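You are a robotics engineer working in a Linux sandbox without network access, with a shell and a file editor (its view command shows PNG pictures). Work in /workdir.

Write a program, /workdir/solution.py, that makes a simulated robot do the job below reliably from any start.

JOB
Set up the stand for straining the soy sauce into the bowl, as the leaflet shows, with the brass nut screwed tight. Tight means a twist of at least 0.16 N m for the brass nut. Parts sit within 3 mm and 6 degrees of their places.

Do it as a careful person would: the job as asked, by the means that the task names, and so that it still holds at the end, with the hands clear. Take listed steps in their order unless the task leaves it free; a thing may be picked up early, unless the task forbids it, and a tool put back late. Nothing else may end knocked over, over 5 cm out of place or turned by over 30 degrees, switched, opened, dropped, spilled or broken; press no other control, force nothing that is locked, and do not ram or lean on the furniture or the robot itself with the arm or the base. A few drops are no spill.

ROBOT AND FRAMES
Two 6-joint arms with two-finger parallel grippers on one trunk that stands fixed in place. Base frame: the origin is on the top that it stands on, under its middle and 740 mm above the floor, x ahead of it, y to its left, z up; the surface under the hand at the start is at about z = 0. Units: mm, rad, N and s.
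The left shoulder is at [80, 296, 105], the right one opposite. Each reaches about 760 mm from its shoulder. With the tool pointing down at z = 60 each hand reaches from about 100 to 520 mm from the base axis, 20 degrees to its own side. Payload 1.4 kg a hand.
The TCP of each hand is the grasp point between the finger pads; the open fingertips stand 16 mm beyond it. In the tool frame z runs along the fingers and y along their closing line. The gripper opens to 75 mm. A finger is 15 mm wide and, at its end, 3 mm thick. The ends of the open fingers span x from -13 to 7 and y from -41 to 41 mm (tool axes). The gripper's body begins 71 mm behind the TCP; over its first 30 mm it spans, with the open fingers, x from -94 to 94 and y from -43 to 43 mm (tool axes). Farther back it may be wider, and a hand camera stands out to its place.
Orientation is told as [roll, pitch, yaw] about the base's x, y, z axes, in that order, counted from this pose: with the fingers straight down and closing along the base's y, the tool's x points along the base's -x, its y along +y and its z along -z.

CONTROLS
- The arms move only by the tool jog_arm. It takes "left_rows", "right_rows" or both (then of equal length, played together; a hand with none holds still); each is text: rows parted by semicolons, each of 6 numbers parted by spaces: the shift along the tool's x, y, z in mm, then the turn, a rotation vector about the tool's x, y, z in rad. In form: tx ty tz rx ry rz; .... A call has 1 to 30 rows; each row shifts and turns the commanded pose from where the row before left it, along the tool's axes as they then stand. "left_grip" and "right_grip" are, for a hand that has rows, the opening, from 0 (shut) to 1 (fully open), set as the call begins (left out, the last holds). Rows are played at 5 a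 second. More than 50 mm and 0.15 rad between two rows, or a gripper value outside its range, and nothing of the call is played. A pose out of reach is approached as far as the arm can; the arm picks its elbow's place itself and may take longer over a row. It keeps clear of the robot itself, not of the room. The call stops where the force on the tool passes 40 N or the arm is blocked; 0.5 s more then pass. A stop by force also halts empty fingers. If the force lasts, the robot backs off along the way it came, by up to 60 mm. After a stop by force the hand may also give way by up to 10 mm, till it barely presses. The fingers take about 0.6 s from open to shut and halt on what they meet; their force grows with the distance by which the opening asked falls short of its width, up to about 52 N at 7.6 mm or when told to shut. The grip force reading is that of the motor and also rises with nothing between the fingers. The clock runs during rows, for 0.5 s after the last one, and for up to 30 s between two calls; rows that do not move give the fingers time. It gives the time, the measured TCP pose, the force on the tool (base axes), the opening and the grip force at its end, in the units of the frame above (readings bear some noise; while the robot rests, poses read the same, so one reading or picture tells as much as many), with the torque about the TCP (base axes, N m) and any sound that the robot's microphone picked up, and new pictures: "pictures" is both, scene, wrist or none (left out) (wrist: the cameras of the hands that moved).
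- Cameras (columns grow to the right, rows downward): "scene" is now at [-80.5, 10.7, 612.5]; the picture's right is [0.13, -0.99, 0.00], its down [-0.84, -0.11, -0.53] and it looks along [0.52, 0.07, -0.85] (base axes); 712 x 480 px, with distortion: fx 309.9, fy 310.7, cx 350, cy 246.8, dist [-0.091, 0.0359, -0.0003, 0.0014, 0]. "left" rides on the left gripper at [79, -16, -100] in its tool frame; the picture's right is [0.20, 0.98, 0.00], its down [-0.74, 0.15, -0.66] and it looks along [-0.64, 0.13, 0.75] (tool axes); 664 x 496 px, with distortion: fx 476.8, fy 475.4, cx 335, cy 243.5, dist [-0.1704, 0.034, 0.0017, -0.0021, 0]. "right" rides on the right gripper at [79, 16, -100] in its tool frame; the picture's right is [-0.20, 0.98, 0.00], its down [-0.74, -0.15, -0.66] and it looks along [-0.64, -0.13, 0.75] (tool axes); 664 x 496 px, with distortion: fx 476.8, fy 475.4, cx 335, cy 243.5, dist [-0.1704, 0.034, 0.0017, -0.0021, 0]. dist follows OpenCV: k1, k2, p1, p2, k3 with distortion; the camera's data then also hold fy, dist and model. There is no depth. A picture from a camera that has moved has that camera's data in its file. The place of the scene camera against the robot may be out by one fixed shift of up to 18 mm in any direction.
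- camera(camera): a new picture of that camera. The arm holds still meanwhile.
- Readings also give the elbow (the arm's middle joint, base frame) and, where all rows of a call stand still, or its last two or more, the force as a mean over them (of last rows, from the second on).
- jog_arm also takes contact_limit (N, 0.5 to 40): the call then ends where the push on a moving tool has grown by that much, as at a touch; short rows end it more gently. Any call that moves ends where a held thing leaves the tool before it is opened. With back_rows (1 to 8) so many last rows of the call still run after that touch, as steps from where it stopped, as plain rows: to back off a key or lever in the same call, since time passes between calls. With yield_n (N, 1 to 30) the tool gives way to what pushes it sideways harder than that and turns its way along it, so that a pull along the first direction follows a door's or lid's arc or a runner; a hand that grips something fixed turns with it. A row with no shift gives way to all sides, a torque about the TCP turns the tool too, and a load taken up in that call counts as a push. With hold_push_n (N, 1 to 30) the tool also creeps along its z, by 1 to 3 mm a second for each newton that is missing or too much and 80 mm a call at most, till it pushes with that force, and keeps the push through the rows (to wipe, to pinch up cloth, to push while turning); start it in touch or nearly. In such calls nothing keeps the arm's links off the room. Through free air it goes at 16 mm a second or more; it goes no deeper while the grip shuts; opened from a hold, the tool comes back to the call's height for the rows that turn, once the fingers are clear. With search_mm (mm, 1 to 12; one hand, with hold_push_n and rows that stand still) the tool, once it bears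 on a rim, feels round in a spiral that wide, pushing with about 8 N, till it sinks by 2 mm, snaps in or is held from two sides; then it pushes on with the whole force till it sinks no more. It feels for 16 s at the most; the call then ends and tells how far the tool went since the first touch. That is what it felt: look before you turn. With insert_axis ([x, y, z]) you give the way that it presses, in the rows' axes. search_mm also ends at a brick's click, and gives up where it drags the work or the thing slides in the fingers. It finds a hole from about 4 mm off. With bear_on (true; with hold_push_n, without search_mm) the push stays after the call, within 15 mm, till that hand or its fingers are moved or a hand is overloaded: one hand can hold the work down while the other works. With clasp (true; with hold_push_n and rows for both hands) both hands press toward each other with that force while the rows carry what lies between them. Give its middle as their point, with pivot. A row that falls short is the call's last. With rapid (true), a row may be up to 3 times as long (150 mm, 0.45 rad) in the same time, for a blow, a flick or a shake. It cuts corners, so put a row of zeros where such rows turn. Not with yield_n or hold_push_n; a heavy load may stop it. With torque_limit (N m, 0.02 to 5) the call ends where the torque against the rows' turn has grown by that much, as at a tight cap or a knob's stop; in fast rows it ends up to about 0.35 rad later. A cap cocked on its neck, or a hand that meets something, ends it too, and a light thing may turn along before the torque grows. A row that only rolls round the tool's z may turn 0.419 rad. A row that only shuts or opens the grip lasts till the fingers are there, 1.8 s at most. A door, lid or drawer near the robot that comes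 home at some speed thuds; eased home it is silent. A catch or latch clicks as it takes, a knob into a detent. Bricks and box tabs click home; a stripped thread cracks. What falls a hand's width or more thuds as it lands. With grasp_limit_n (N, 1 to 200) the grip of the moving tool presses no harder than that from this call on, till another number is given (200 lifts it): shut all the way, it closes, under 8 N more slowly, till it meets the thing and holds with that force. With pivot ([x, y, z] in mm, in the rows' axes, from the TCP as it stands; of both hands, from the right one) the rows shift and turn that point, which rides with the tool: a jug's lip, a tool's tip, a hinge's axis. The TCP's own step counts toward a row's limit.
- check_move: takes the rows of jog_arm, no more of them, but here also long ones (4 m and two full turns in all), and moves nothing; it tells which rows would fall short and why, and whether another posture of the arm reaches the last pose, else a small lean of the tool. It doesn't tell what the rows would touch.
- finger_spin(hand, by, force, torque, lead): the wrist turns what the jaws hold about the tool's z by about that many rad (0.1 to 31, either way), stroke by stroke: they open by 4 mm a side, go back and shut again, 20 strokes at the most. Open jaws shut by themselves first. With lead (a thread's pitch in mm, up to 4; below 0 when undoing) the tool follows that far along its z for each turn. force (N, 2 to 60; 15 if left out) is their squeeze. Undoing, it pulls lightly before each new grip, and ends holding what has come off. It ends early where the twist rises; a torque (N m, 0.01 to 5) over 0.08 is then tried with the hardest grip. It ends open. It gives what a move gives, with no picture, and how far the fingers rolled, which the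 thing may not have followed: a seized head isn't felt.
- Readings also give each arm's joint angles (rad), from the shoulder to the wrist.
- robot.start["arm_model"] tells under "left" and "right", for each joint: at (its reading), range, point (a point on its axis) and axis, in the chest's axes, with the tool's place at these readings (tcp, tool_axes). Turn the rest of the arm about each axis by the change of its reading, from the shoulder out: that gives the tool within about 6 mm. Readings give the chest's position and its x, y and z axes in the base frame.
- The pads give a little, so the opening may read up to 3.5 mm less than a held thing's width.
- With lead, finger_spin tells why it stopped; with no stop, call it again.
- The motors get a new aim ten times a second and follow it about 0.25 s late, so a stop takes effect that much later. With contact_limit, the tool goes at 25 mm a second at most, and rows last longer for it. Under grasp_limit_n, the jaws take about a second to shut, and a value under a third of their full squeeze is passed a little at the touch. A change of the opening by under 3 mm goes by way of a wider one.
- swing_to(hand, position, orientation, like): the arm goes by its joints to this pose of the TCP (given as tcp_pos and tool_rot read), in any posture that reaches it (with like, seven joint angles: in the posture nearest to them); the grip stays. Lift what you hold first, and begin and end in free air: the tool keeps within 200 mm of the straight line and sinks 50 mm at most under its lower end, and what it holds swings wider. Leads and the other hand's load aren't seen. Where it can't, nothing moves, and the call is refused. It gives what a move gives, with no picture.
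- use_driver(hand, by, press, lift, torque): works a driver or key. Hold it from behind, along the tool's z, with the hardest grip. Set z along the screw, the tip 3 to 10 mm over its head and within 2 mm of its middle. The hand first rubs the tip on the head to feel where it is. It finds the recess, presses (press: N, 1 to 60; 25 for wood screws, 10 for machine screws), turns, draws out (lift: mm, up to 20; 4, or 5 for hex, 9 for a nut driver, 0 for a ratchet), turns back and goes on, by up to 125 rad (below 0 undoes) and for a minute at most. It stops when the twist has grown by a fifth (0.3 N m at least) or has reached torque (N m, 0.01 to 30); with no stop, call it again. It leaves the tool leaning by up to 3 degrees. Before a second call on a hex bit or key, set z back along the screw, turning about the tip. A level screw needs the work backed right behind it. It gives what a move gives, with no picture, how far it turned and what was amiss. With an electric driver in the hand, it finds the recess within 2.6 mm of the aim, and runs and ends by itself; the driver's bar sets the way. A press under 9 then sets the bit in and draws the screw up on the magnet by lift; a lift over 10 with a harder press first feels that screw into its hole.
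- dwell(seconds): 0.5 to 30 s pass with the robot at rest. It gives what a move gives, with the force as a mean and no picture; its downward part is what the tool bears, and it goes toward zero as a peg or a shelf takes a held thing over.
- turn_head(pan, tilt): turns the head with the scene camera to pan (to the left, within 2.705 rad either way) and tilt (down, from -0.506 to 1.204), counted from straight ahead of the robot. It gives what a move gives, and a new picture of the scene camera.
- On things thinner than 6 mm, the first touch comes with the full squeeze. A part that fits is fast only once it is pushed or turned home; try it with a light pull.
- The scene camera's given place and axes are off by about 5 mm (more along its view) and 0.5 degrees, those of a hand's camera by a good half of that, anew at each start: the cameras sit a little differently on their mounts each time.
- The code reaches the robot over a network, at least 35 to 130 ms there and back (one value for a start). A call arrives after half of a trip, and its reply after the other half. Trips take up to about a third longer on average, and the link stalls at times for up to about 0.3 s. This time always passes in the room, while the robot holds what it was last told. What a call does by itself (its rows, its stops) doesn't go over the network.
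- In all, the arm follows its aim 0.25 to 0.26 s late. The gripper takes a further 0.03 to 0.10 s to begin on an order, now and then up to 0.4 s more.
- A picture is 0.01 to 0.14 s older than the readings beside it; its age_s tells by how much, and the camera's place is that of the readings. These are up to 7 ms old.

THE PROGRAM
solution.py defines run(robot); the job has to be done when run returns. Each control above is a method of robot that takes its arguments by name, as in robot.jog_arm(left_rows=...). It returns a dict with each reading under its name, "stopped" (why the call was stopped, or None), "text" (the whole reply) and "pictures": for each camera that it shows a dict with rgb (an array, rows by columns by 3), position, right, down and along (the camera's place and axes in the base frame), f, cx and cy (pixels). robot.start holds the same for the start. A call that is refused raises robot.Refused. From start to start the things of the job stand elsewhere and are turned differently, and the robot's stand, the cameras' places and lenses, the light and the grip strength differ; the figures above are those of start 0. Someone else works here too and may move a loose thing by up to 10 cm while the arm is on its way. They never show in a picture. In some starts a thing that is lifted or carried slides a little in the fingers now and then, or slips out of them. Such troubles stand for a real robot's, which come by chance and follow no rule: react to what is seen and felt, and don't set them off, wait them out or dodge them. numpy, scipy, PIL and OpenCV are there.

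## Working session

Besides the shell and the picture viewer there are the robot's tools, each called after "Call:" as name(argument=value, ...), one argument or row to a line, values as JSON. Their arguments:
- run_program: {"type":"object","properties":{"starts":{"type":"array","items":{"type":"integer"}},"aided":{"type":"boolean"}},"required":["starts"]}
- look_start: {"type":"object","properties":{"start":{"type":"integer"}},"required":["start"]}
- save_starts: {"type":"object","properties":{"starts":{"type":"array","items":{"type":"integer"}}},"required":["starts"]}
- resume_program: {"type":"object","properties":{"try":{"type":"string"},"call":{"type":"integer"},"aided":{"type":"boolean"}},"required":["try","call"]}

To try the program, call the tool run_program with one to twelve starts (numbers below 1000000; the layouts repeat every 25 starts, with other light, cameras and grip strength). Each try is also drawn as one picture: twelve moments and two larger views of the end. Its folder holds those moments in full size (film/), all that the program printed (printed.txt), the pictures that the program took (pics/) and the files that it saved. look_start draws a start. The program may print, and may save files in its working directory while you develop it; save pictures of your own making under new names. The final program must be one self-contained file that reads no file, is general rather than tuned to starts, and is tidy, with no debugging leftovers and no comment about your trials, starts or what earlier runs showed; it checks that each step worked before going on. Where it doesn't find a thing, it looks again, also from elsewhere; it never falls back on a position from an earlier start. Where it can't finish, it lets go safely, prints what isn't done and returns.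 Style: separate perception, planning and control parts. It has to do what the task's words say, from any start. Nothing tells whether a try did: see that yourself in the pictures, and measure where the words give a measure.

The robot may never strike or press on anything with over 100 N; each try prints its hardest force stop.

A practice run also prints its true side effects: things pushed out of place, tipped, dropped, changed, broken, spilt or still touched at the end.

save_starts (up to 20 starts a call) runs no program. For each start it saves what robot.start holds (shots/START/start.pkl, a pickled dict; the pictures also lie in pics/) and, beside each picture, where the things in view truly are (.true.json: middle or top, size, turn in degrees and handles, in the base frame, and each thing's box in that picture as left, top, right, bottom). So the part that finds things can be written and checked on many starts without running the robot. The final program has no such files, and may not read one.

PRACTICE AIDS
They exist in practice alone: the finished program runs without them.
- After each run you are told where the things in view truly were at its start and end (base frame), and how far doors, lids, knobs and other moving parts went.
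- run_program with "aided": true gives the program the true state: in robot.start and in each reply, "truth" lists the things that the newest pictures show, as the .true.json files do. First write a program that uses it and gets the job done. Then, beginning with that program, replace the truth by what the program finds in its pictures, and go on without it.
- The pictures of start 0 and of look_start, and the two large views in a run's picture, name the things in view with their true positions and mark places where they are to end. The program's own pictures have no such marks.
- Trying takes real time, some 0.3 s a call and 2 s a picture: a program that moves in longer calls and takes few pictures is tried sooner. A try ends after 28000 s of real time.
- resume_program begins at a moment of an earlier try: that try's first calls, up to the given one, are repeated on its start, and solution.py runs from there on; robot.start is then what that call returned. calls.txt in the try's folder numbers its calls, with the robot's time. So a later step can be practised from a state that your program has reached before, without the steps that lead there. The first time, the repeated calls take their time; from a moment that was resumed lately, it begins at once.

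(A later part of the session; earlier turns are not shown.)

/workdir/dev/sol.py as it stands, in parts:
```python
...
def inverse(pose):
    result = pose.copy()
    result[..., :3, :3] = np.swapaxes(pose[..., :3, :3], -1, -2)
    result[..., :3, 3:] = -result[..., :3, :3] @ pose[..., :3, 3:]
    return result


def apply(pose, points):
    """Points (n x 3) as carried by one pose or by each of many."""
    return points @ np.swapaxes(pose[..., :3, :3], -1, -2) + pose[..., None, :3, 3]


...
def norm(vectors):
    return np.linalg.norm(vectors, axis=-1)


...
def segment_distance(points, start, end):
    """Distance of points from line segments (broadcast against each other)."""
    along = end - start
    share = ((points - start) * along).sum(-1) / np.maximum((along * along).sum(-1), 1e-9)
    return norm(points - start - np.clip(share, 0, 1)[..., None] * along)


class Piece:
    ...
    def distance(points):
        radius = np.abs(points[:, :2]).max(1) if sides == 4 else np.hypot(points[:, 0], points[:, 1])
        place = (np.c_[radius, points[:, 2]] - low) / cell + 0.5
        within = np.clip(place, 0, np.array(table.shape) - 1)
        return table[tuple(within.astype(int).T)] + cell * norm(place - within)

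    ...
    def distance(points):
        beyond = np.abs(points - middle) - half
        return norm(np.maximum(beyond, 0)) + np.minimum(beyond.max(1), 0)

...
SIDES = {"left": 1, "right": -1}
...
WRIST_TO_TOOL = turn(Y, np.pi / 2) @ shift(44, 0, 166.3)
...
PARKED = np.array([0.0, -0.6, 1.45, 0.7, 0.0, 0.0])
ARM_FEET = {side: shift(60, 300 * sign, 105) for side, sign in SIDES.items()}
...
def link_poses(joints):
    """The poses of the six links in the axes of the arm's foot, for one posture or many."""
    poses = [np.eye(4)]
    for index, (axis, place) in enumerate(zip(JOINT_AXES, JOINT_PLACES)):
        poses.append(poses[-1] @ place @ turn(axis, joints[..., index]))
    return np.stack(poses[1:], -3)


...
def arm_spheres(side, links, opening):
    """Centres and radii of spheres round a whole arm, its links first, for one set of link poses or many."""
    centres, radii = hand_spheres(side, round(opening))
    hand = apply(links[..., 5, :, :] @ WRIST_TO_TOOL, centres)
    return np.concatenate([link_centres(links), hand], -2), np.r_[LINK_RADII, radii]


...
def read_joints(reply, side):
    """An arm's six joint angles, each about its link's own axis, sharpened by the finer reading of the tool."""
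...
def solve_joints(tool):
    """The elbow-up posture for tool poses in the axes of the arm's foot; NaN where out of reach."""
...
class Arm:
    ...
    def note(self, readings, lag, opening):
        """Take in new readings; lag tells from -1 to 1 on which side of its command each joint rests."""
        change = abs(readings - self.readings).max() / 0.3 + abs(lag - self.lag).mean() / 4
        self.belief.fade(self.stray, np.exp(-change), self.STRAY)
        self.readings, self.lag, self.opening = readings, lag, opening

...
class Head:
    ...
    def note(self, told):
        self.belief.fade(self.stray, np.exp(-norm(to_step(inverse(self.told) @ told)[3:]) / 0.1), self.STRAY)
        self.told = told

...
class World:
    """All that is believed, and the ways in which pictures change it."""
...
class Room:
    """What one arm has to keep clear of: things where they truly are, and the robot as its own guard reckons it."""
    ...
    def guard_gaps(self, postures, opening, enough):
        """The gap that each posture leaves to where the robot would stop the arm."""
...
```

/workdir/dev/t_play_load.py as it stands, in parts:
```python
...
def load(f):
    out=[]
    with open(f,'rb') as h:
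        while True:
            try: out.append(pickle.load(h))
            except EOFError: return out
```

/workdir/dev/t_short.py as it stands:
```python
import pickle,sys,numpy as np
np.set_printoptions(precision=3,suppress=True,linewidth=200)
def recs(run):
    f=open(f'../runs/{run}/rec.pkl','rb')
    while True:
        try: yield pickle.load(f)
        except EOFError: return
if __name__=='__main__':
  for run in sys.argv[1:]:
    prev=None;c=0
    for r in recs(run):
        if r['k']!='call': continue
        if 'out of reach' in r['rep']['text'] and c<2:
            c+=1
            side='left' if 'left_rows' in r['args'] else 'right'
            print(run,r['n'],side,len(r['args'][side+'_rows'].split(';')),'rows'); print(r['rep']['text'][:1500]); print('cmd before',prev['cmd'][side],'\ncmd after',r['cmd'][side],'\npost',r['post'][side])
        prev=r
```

```bash
cd /workdir; cat src/20_robot.py; cat dev/x_guard.py; cat dev/t_guard.py; cat dev/t_g4.py
```

```text
# =============================================================================
# Models: the robot
# =============================================================================

SIDES = {"left": 1, "right": -1}
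FULL_OPENING = 75.0
DOWN = turn(Y, np.pi)

UPPER_ARM, FOREARM, FOREARM_RISE, WRIST, SHOULDER = 264.0, 245.0, 60.0, 74.0, 20.0
JOINT_AXES = [Z, Y, Y, Y, Z, X]
JOINT_PLACES = [np.eye(4), shift(SHOULDER, 0, 0), shift(0, 0, UPPER_ARM) @ turn(Y, -np.pi / 2),
                shift(FOREARM, 0, FOREARM_RISE), shift(WRIST, 0, 0), np.eye(4)]
WRIST_TO_TOOL = turn(Y, np.pi / 2) @ shift(44, 0, 166.3)
JOINT_LOW = np.array([-2.58, -1.535, 0.035, -1.535, -1.535, -2.059])
JOINT_HIGH = np.array([2.58, 2.059, 3.054, 1.535, 1.535, 2.059])
LINK_MASSES = np.array([0.1, 1.47, 0.98, 0.47, 0.36, 0.6])
LINK_MIDDLES = np.array([(0, 0, 0), (0, 0, 132), (122, 0, 55), (55, 0, 50), (35, 0, 0), (85, 0, -5)], float)
GRAVITY = 9.81
PARKED = np.array([0.0, -0.6, 1.45, 0.7, 0.0, 0.0])

ARM_FEET = {side: shift(60, 300 * sign, 105) for side, sign in SIDES.items()}
FOOT = Solid(box((-42, -104, 0), (42, 104, 22)), tube(45, 0, 22, 95))
CAMERA_MOUNTS = {"left": from_step([78.8, -16.4, -100.1, -0.5995, -0.4880, 1.3035]),
                 "right": from_step([78.8, 16.4, -100.1, -0.5150, -0.6324, 1.6897])}

# Cross-sections of a finger in tool axes: z, front x, back x, inner y, outer y (from the pad's plane).
FINGER = np.array([(15.8, 6.4, -2.8, 0.2, 2.4), (14.8, 6.8, -4.9, 0.1, 2.9), (0.0, 6.7, -18.5, 0.3, 5.5),
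                   (-11.9, 6.9, -29.2, 1.0, 7.6), (-25.0, 7.0, -41.0, 1.75, 12.9), (-38.0, 7.2, -53.2, 2.6, 18.3),
                   (-53.8, 6.4, -92.2, 3.2, 25.3), (-62.0, 7.7, -94.0, 3.2, 25.0)])

# Spheres that enclose the arm's links: link, centre, radius.
ARM_SPHERES = ([(0, (0, 0, -80), 45), (0, (0, 0, -40), 45), (0, (20, 0, 0), 52)]
               + [(1, (0, 0, z), 42) for z in (60, 110, 160, 210)] + [(2, (0, 0, 0), 55), (2, (20, 0, 50), 52)]
               + [(2, (x, 0, 58), 38) for x in (70, 115, 160, 205)]
               + [(3, (0, 0, 0), 48), (3, (35, 0, 40), 45), (3, (74, 0, 48), 45), (4, (0, 0, 0), 42)])
LINK_INDEX, LINK_CENTRES, LINK_RADII = (np.array(column) for column in zip(*ARM_SPHERES))
# Capsules for the robot's fixed parts: two ends and a radius.
MAST = [((0, 0, 0), (0, 0, 10), 52), ((0, 0, 0), (-60, 0, 560), 36), ((-60, 0, 590), (-60, 0, 640), 90)]
# The blocks that stand for an arm's foot and for the mast's when the robot keeps clear of itself.
GUARDED_FOOT, GUARDED_MAST = Solid(box((-36, -108, 0), (36, 108, 62))), Solid(tube(55, 0, 0, 45))


def link_poses(joints):
    """The poses of the six links in the axes of the arm's foot, for one posture or many."""
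    poses = [np.eye(4)]
    for index, (axis, place) in enumerate(zip(JOINT_AXES, JOINT_PLACES)):
        poses.append(poses[-1] @ place @ turn(axis, joints[..., index]))
    return np.stack(poses[1:], -3)


def link_centres(links):
    """The centres of the spheres round an arm with these link poses."""
    return apply(links[..., LINK_INDEX, :, :], LINK_CENTRES[:, None])[..., 0, :]


def tool_pose(joints):
    return link_poses(joints)[..., 5, :, :] @ WRIST_TO_TOOL


def tool_slopes(joints):
    """The step of the tool, in its own axes, for each joint's turn."""
    return to_step(inverse(tool_pose(joints)) @ tool_pose(joints + 1e-5 * np.eye(6))).T / 1e-5


def arm_spheres(side, links, opening):
    """Centres and radii of spheres round a whole arm, its links first, for one set of link poses or many."""
    centres, radii = hand_spheres(side, round(opening))
    hand = apply(links[..., 5, :, :] @ WRIST_TO_TOOL, centres)
    return np.concatenate([link_centres(links), hand], -2), np.r_[LINK_RADII, radii]


def read_tool(reply, side):
    pose = shift(*reply[side + "_tcp_pos"])
    pose[:3, :3] = Rotation.from_euler("xyz", reply[side + "_tool_rot"]).as_matrix()
    return pose @ DOWN


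def read_joints(reply, side):
    """An arm's six joint angles, each about its link's own axis, sharpened by the finer reading of the tool."""
    q, sign = reply[side + "_joint angles"], SIDES[side]
    joints = np.array([-sign * q[0], q[1], q[3], q[4], sign * (q[5] - np.pi / 2), -sign * q[6]])
    slopes = 0.0007 * tool_slopes(joints)
    error = to_step(inverse(ARM_FEET[side] @ tool_pose(joints)) @ read_tool(reply, side))
    return joints + 0.0007 * slopes.T @ np.linalg.solve(slopes @ slopes.T + spread(0.12, 0.0012), error)


def solve_joints(tool):
    """The elbow-up posture for tool poses in the axes of the arm's foot; NaN where out of reach."""
    wrist = tool @ inverse(WRIST_TO_TOOL)
    yaw = np.arctan2(wrist[..., 1, 3], wrist[..., 0, 3])
    local = turn(Z, -yaw) @ wrist
    pitch = np.arctan2(-local[..., 2, 0], local[..., 0, 0])
    out = local[..., 0, 3] - SHOULDER - WRIST * np.cos(pitch)
    up = local[..., 2, 3] + WRIST * np.sin(pitch)
    lower = np.hypot(FOREARM, FOREARM_RISE)
    cosine = (out ** 2 + up ** 2 - UPPER_ARM ** 2 - lower ** 2) / (2 * UPPER_ARM * lower)
    bend = np.arccos(np.where(abs(cosine) < 1, cosine, np.nan))
    shoulder = np.arctan2(out, up) - np.arctan2(lower * np.sin(bend), UPPER_ARM + lower * np.cos(bend))
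    elbow = bend + np.arctan2(FOREARM_RISE, FOREARM)
    return np.stack([yaw, shoulder, elbow, pitch - shoulder - elbow + np.pi / 2,
                     np.arcsin(np.clip(local[..., 1, 0], -1, 1)), np.arctan2(-local[..., 1, 2], local[..., 1, 1])], -1)


def joint_axes(links):
    return np.stack([links[..., index, :3, axis] for index, axis in enumerate(JOINT_AXES)], -2)


def joint_torques(joints, link, point, force):
    """The torques (N m) that a force at a point of a link puts on the joints."""
    links = link_poses(joints)
    levers = apply(links[..., link, :, :], np.reshape(point, (1, 3))) - links[..., :3, 3]
    return (np.cross(levers, force) * joint_axes(links)).sum(-1) * (np.arange(6) <= link) / 1000


def weight_torques(joints):
    """The torques that the arm's own weight puts on its joints."""
    return sum(joint_torques(joints, link, middle, -GRAVITY * mass * UP)
               for link, (middle, mass) in enumerate(zip(LINK_MIDDLES, LINK_MASSES)))


def tool_torques(joints, point, force):
    """The joint torques for a force (base axes) at a point given in tool axes."""
    return joint_torques(joints, 5, apply(WRIST_TO_TOOL, np.reshape(point, (1, 3))), force)


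def finger_solid(opening):
    """Both fingers as the hand's camera sees them."""
    rings = [[(back, outer, z), (front, outer, z), (front, inner, z), (back, inner, z)]
             for z, front, back, inner, outer in FINGER]
    caps = [np.tile(np.mean(rings[i], 0), (4, 1)) for i in (0, -1)]
    vertices, faces = skin(np.array([caps[0], *rings, caps[1]]) + (0, opening / 2, 0))
    return Solid(Piece(vertices, faces), Piece(vertices * (1, -1, 1), faces[:, ::-1]))


@lru_cache(maxsize=None)
def hand_spheres(side, opening):
    """Spheres (centres in tool axes, radii) that cover a hand, or either hand if side is None."""
    finger = []
    for z in (16, 12, 7, 1, -6, -14, -22, -30, -38, -46, -54, -62):
        front, back, inner, outer = (np.interp(-z, -FINGER[:, 0], FINGER[:, i]) for i in range(1, 5))
        back -= 8 * np.exp(-((z + 42) / 12) ** 2)
        layers = np.linspace(inner, outer, 2 if z > -30 else 3) + opening / 2
        across = np.linspace(back, front, 3 + int((front - back) / 14))
        finger += [(x, y, z, np.interp(-z, (0, 60), (0, 2.5))) for x in across for y in layers
                   if y in layers[[0, -1]] or x in across[[0, -1]]]
    rack = [(x, y, -75, 13) for x in np.linspace(-88, 0, 7) for y in np.linspace(-36, 36, 5)]
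    rack += [(x, y * (opening / 2 + 15), -70, 12) for x in np.linspace(-88, 0, 6) for y in (-1, 1)]
    body = [(-44, 0, -105, 38), (-44, 0, -135, 38), (-88, 10, -92, 22), (-88, -10, -92, 22)]
    for sign in [SIDES[side]] if side else SIDES.values():
        body += [(x, -x / 5 * sign, -104, 12) for x in (0, 20, 40, 60)] + [(81, -17 * sign, -101, 25)]
    spheres = np.vstack([finger, np.multiply(finger, (1, -1, 1, 1)), rack, body])
    return spheres[:, :3], spheres[:, 3]
import pickle
def run(robot):
    world=World(); rig=Rig(robot,world); rig.unfold(); rng=np.random.default_rng(1); out=[]
    def gap(side,q,op):
        links=ARM_FEET[side]@link_poses(q); c,r=hand_spheres(side,op)
        c=np.vstack([link_centres(links)[7:],apply(links[5]@WRIST_TO_TOOL,c)]); r=np.r_[LINK_RADII[7:],r]
        return min((o.distance(c)-r).min() for o in OBS[side])
    OBS={}
    for side in SIDES:
        other=rig.other(rig.hands[side]); l=ARM_FEET[other.side]@link_poses(other.command)
        OBS[side]=[Obstacle.of_capsule(*c) for c in MAST]+[Obstacle.of_solid(FOOT,shift(*f[:2,3],0)) for f in ARM_FEET.values()]+[Obstacle.of_spheres(link_centres(l),LINK_RADII)]
    for k in range(900):
        side='left' if k<600 else 'right'; hand=rig.hands[side]; sg=SIDES[side]
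        if k%150==0: op=[75,40][(k//150)%2]; hand.set_opening(op)
        while True:
            centre=[(0,0),(60,-300*sg),(60,-300*sg),(60,300*sg)][rng.integers(4)]
            a=rng.uniform(-2,2); d=rng.uniform(50,190); p=np.r_[centre[0]+d*np.cos(a),centre[1]+d*np.sin(a),rng.uniform(5,70)]
            tool=shift(*p)@turn(Z,rng.uniform(-np.pi,np.pi))@turn(Y,rng.uniform(-1.1,.4))@turn(X,rng.normal()*.1)@DOWN
            back=shift(*rng.normal(size=2)*30,rng.uniform(30,90))@tool@shift(0,0,-rng.uniform(0,60))
            q=solve_joints(inverse(ARM_FEET[side])@np.array([back,tool]))
            if not np.isfinite(strain(q)).all(): continue
            if not(-25<gap(side,q[1],op)<15 and gap(side,q[0],op)>45): continue
            mid=np.r_[q[0][0],PARKED[1:]]; path=np.vstack([np.linspace(hand.command,mid,5),np.linspace(mid,q[0],9)[1:]])
            if min(gap(side,x,op) for x in path)>30: break
        poses=tool_pose(np.vstack([path,q[1]]))
        rows=';'.join(' '.join(f'{v:.5f}' for v in r) for r in to_step(inverse(poses[:-1])@poses[1:]))
        try: t=robot.check_move(**{side+'_rows':rows})['text']
        except robot.Refused as e: t='REFUSED '+str(e)
        out.append(dict(side=side,op=op,back=back,tool=tool,text=t,other=rig.other(hand).command))
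        if k<4: print(t)
    pickle.dump(out,open('guard.pkl','wb'))
import sys,glob,re
from sol import *
from t_short import recs
def spheres(side,q,opening=75):
    links=ARM_FEET[side]@link_poses(q); c,r=hand_spheres(side,round(opening))
    return np.vstack([link_centres(links),apply(links[5]@WRIST_TO_TOOL,c)]),np.r_[LINK_RADII,r]
def report(side,q,oq,op):
    c,r=spheres(side,q,op); other='left' if side=='right' else 'right'
    out=[]
    obs={'foot0':Obstacle.of_capsule(*MAST[0]),'mast':Obstacle.of_capsule(*MAST[1]),'ofoot':Obstacle.of_solid(FOOT,shift(*ARM_FEET[other][:2,3],0))}
    oc,orr=spheres(other,oq); obs['oarm']=Obstacle.of_spheres(oc[:17],orr[:17])
    for k,o in obs.items():
        d=o.distance(c[7:])-r[7:]; i=d.argmin()+7
        out.append(f'{k}: {d.min():.0f} (sph {i} r{r[i]:.0f} at {c[i].round()})')
    print('   ',' | '.join(out))
if __name__=='__main__':
  for run in sorted(glob.glob('../runs/02[2-5]_*')):
    run=run.split('/')[-1]; c=0
    try:
      for r in recs(run):
        if r['k']=='call' and 'out of reach' in r['rep']['text'] and c<4:
            c+=1
            side='left' if 'left_rows' in r['args'] else 'right'; other='left' if side=='right' else 'right'
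            print(run,r['n'],side,re.search(r'\(row.*\)',r['rep']['text']).group(0))
            report(side,read_joints(r['rep'],side),read_joints(r['rep'],other),r['rep'][side+'_gripper_width'])
    except Exception as e: print(run,e)
from t_plan import *
import re
from t_short import recs
W,TH=world_of(18)
D=pickle.load(open(glob.glob('../runs/026*/guard.pkl')[0],'rb'))
R={s:Room(W,W.arms[s],[],alone=True) for s in SIDES}
rows=[]
for d in D:
    q=solve_joints(inverse(ARM_FEET[d['side']])@d['tool'])
    g=R[d['side']].guard_gaps(q[None],d['op'],60)[0]
    ok='every row' in d['text']; m=re.search(r'row (\d+): ([^;]*);',d['text'])
    p=d['tool'][:3,3]; zone='mast' if abs(p[1])<170 and norm(p[:2])<200 else 'own' if p[1]*SIDES[d['side']]>0 else 'other'
    rows.append((g,ok,zone,m.group(2) if m else '',int(m.group(1)) if m else 0))
for zone in ('mast','own','other'):
    print(zone)
    for lo in range(-45,25,5):
        s=[r for r in rows if r[2]==zone and lo<=r[0]<lo+5]
        print('  ',lo,len(s),sum(r[1] for r in s))
print(set(r[3] for r in rows))
# postures actually reached in runs
for run in ['025_start118','025_start114','025_start106','025_start102']:
    gs=[]
    for r in recs(run):
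        if r['k']=='call' and 'left_joint angles' in r['rep']:
            for s in SIDES:
                q=read_joints(r['rep'],s); R[s].guarded=R[s].guarded[:4]
                gs.append((R[s].guard_gaps(q[None],r['rep'][s+'_gripper_width'],40)[0].round(1),r['n'],s))
    print(run,sorted(gs)[:8])
```

```bash
cd /workdir/dev; cat > t_g5.py <<'EOF'
from t_guard import *
from t_short import recs
W=World()
for a in W.arms.values(): a.note(PARKED.copy(),np.zeros(6),75); a.looks=9
for run,n,side in [('029_start305',589,'left'),('029_start324',699,'right'),('029_start324',704,'right')]:
    r=[r for r in recs(run) if r['k']=='call' and r['n']==n][0]
    q=read_joints(r['rep'],side); op=r['rep'][side+'_gripper_width']
    R=Room(W,W.arms[side],[],alone=True)
    for name,qq in (('at',q),('cmd',r['cmd'][side])):
        links=ARM_FEET[side]@link_poses(qq); pts,rad=arm_spheres(side,links,op)
        print(run,n,name,qq.round(2).tolist(),'guard',R.guard_gaps(qq[None],op,60))
        for i,o in enumerate(R.guarded[:4]):
            d=o.distance(pts[7:])-rad[7:]; j=d.argmin()+7; print('   obs',i,d.min().round(1),j,rad[j],pts[j].round())
        own=segment_distance(pts[17:],links[1,:3,3],links[2,:3,3])-rad[17:]-39; j=own.argmin()+17; print('   own',own.min().round(1),j,rad[j],pts[j].round(), apply(inverse(links[5]@WRIST_TO_TOOL),pts[j][None]).round())
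        for k in range(3):
            d=norm(pts[7:]-pts[k])-rad[7:]-rad[k]; j=d.argmin()+7; print('   base sph',k,d.min().round(1),j,rad[j],pts[j].round(),apply(inverse(links[5]@WRIST_TO_TOOL),pts[j][None]).round())
EOF
python3 t_g5.py 2>&1 | tail -60
```

```text
029_start305 589 at [-0.99, -0.76, 2.54, 0.71, 0.05, 0.46] guard [11.58]
   obs 0 40.1 384 25.0 [140. 258. 123.]
   obs 1 275.9 287 2.25 [121.  76. 165.]
   obs 2 132.5 251 1.5833333333333333 [132.  99. 136.]
   obs 3 119.0 287 2.25 [121.  76. 165.]
   own 11.6 384 25.0 [140. 258. 123.] [[  81.  -17. -101.]]
   base sph 0 63.2 384 25.0 [140. 258. 123.] [[  81.  -17. -101.]]
   base sph 1 37.3 384 25.0 [140. 258. 123.] [[  81.  -17. -101.]]
   base sph 2 -1.4 384 25.0 [140. 258. 123.] [[  81.  -17. -101.]]
029_start305 589 cmd [-1.0, -0.78, 2.56, 0.72, 0.04, 0.43] guard [0.842]
   obs 0 29.9 384 25.0 [131. 261. 117.]
   obs 1 276.0 287 2.25 [114.  79. 159.]
   obs 2 125.2 251 1.5833333333333333 [124. 102. 130.]
   obs 3 114.3 287 2.25 [114.  79. 159.]
   own 0.8 384 25.0 [131. 261. 117.] [[  81.  -17. -101.]]
   base sph 0 52.2 384 25.0 [131. 261. 117.] [[  81.  -17. -101.]]
   base sph 1 25.8 384 25.0 [131. 261. 117.] [[  81.  -17. -101.]]
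   base sph 2 -12.2 384 25.0 [131. 261. 117.] [[  81.  -17. -101.]]
029_start324 699 at [1.32, -0.89, 2.5, 1.19, -0.26, 0.82] guard [5.909]
   obs 0 318.1 131 2.25 [ 134. -117.  174.]
   obs 1 7.4 185 0.0 [ 113. -222.   66.]
   obs 2 120.8 22 0.0 [  83. -159.   67.]
   obs 3 129.3 15 45.0 [  93. -172.  267.]
   own 5.1 328 2.5 [  99. -263.  131.] [[  8. -58. -62.]]
   base sph 0 55.7 194 0.0 [ 113. -227.   70.] [[  7. -38.   7.]]
   base sph 1 33.5 264 1.5833333333333333 [ 105. -251.  110.] [[  7. -52. -38.]]
   base sph 2 -7.9 328 2.5 [  99. -263.  131.] [[  8. -58. -62.]]
029_start324 699 cmd [1.25, -0.85, 2.6, 1.05, -0.23, 0.74] guard [4.861]
   obs 0 301.8 131 2.25 [ 141. -107.  145.]
   obs 1 5.3 233 0.9166666666666666 [ 111. -224.   69.]
   obs 2 110.6 38 0.0 [  86. -153.   48.]
   obs 3 125.3 150 2.25 [  57. -149.  105.]
   own 4.9 374 12.0 [ 107. -245.  115.] [[  0. -49. -70.]]
   base sph 0 50.5 264 1.5833333333333333 [ 113. -243.   83.] [[  7. -52. -38.]]
   base sph 1 29.4 328 2.5 [ 108. -255.  104.] [[  8. -58. -62.]]
   base sph 2 -8.1 374 12.0 [ 107. -245.  115.] [[  0. -49. -70.]]
029_start324 704 at [1.33, -0.88, 2.5, 1.19, -0.26, 0.83] guard [6.432]
   obs 0 316.7 131 2.25 [ 133. -115.  174.]
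   obs 1 7.1 185 0.0 [ 113. -221.   66.]
   obs 2 119.4 22 0.0 [  83. -158.   67.]
   obs 3 127.6 15 45.0 [  92. -171.  267.]
   own 5.6 328 2.5 [  99. -261.  131.] [[  8. -58. -62.]]
   base sph 0 56.8 194 0.0 [ 113. -226.   70.] [[  7. -38.   7.]]
   base sph 1 34.2 264 1.5833333333333333 [ 104. -249.  110.] [[  7. -52. -38.]]
   base sph 2 -7.4 328 2.5 [  99. -261.  131.] [[  8. -58. -62.]]
029_start324 704 cmd [1.26, -0.85, 2.6, 1.05, -0.23, 0.74] guard [4.986]
   obs 0 301.3 131 2.25 [ 141. -107.  145.]
   obs 1 5.2 233 0.9166666666666666 [ 111. -224.   69.]
   obs 2 110.5 38 0.0 [  86. -153.   47.]
   obs 3 125.1 150 2.25 [  57. -149.  105.]
   own 5.0 374 12.0 [ 107. -244.  115.] [[  0. -48. -70.]]
   base sph 0 50.5 264 1.5833333333333333 [ 113. -243.   83.] [[  7. -52. -38.]]
   base sph 1 29.4 328 2.5 [ 108. -254.  104.] [[  8. -58. -62.]]
   base sph 2 -8.0 374 12.0 [ 107. -244.  115.] [[  0. -48. -70.]]
```

```bash
cd /workdir/dev; cat > t_g6.py <<'EOF'
from t_guard import *
from t_short import recs
def hub(side,q,op):
    links=ARM_FEET[side]@link_poses(q); pts,rad=arm_spheres(side,links,op)
    return (norm(pts[17:]-pts[2])-rad[17:]-52).min(), (segment_distance(pts[17:],links[1,:3,3],links[2,:3,3])-rad[17:]-39).min()
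for run in sorted(glob.glob('../runs/02[7-9]_*')):
    run=run.split('/')[-1]; gs=[]
    try:
      for r in recs(run):
        if r['k']=='call' and r['control']=='jog_arm':
            for s in SIDES:
                if s+'_rows' in r['args']:
                    gs.append((*np.round(hub(s,r['cmd'][s],r['rep'][s+'_gripper_width']),1).tolist(),r['n'],'out of reach' in r['rep']['text']))
    except Exception as e: pass
    print(run,[g for g in sorted(gs)[:3] if g[0]<25])
D=pickle.load(open(glob.glob('../runs/026*/guard.pkl')[0],'rb'))
W=World()
for a in W.arms.values(): a.note(PARKED.copy(),np.zeros(6),75); a.looks=9
R={s:Room(W,W.arms[s],[],alone=True) for s in SIDES}
rows=[]
for d in D:
    q=solve_joints(inverse(ARM_FEET[d['side']])@d['tool'])
    g=R[d['side']].guard_gaps(q[None],d['op'],60)[0]
    if g>0: rows.append((round(hub(d['side'],q,d['op'])[0],1),round(float(g),1),'every row' in d['text']))
print(sorted(rows)[:30])
EOF
python3 t_g6.py 2>&1 | tail -40 | cut -c1-900
```

```text
027_start203 [(10.0, 23.0, 293, False), (13.6, 26.6, 295, False), (13.6, 26.6, 297, False)]
027_start204 []
027_start205 [(14.9, 27.9, 76, False), (14.9, 27.9, 80, False), (19.3, 32.0, 32, False)]
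027_start210 [(8.4, 21.4, 629, False), (14.7, 27.7, 23, False), (20.3, 33.3, 631, False)]
027_start211 [(-5.5, 7.5, 580, False), (0.3, 13.3, 582, False), (10.1, 23.1, 584, False)]
027_start213 [(-2.2, 10.8, 236, False), (19.6, 32.6, 626, False), (20.4, 33.4, 562, False)]
027_start224 [(18.7, 31.7, 58, False)]
028_start206 [(-6.4, 6.6, 599, False), (-5.6, 7.4, 597, False), (-2.9, 9.2, 600, False)]
028_start216 [(8.9, 21.9, 365, False), (17.4, 30.4, 281, False), (20.2, 33.2, 35, False)]
028_start218 [(13.5, 8.3, 565, False), (15.9, 10.6, 566, False), (15.9, 10.6, 568, False)]
028_start219 [(19.4, 32.4, 302, False), (19.9, 32.9, 304, False), (24.7, 37.7, 306, False)]
028_start220 [(14.3, 27.3, 30, False)]
028_start221 [(-0.5, 12.5, 276, False), (-0.3, 12.7, 240, False), (1.4, 14.4, 278, False)]
028_start222 [(-4.0, 9.0, 625, False), (-0.0, 13.0, 623, False), (2.6, 15.6, 627, False)]
028_start223 [(21.2, 32.8, 31, False), (23.3, 36.3, 273, False)]
029_start300 [(11.3, 24.3, 593, False), (17.7, 30.7, 332, False), (23.4, 36.4, 595, False)]
029_start301 [(19.0, 32.0, 39, False), (20.5, 33.5, 260, False), (21.0, 34.0, 228, False)]
029_start302 [(11.8, 24.8, 342, False)]
029_start305 [(-12.2, 0.8, 589, True), (-1.1, 11.9, 591, False), (18.1, 31.1, 76, False)]
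029_start307 [(14.9, 27.9, 244, False)]
029_start308 [(19.9, 32.9, 29, False), (21.0, 34.0, 36, False)]
029_start309 []
029_start311 [(9.8, 10.0, 599, False), (9.8, 10.0, 601, False), (10.1, 23.1, 241, False)]
029_start312 [(-0.4, 12.6, 597, False), (0.5, 13.5, 601, False), (0.9, 13.9, 602, False)]
029_start313 [(8.6, 21.6, 246, False), (15.0, 28.0, 569, False), (18.6, 31.6, 646, False)]
029_start314 [(-3.7, 9.3, 179, False), (-3.7, 9.3, 180, False), (-2.7, 10.3, 177, False)]
029_start324 [(-8.1, 4.9, 699, True), (-8.0, 5.0, 704, True), (-7.5, 5.5, 697, False)]
Traceback (most recent call last):
  File "/workdir/dev/t_g6.py", line 16, in <module>
    D=pickle.load(open(glob.glob('../runs/026*/guard.pkl')[0],'rb'))
      ^^^^^^
NameError: name 'pickle' is not defined. Did you forget to import 'pickle'?
```

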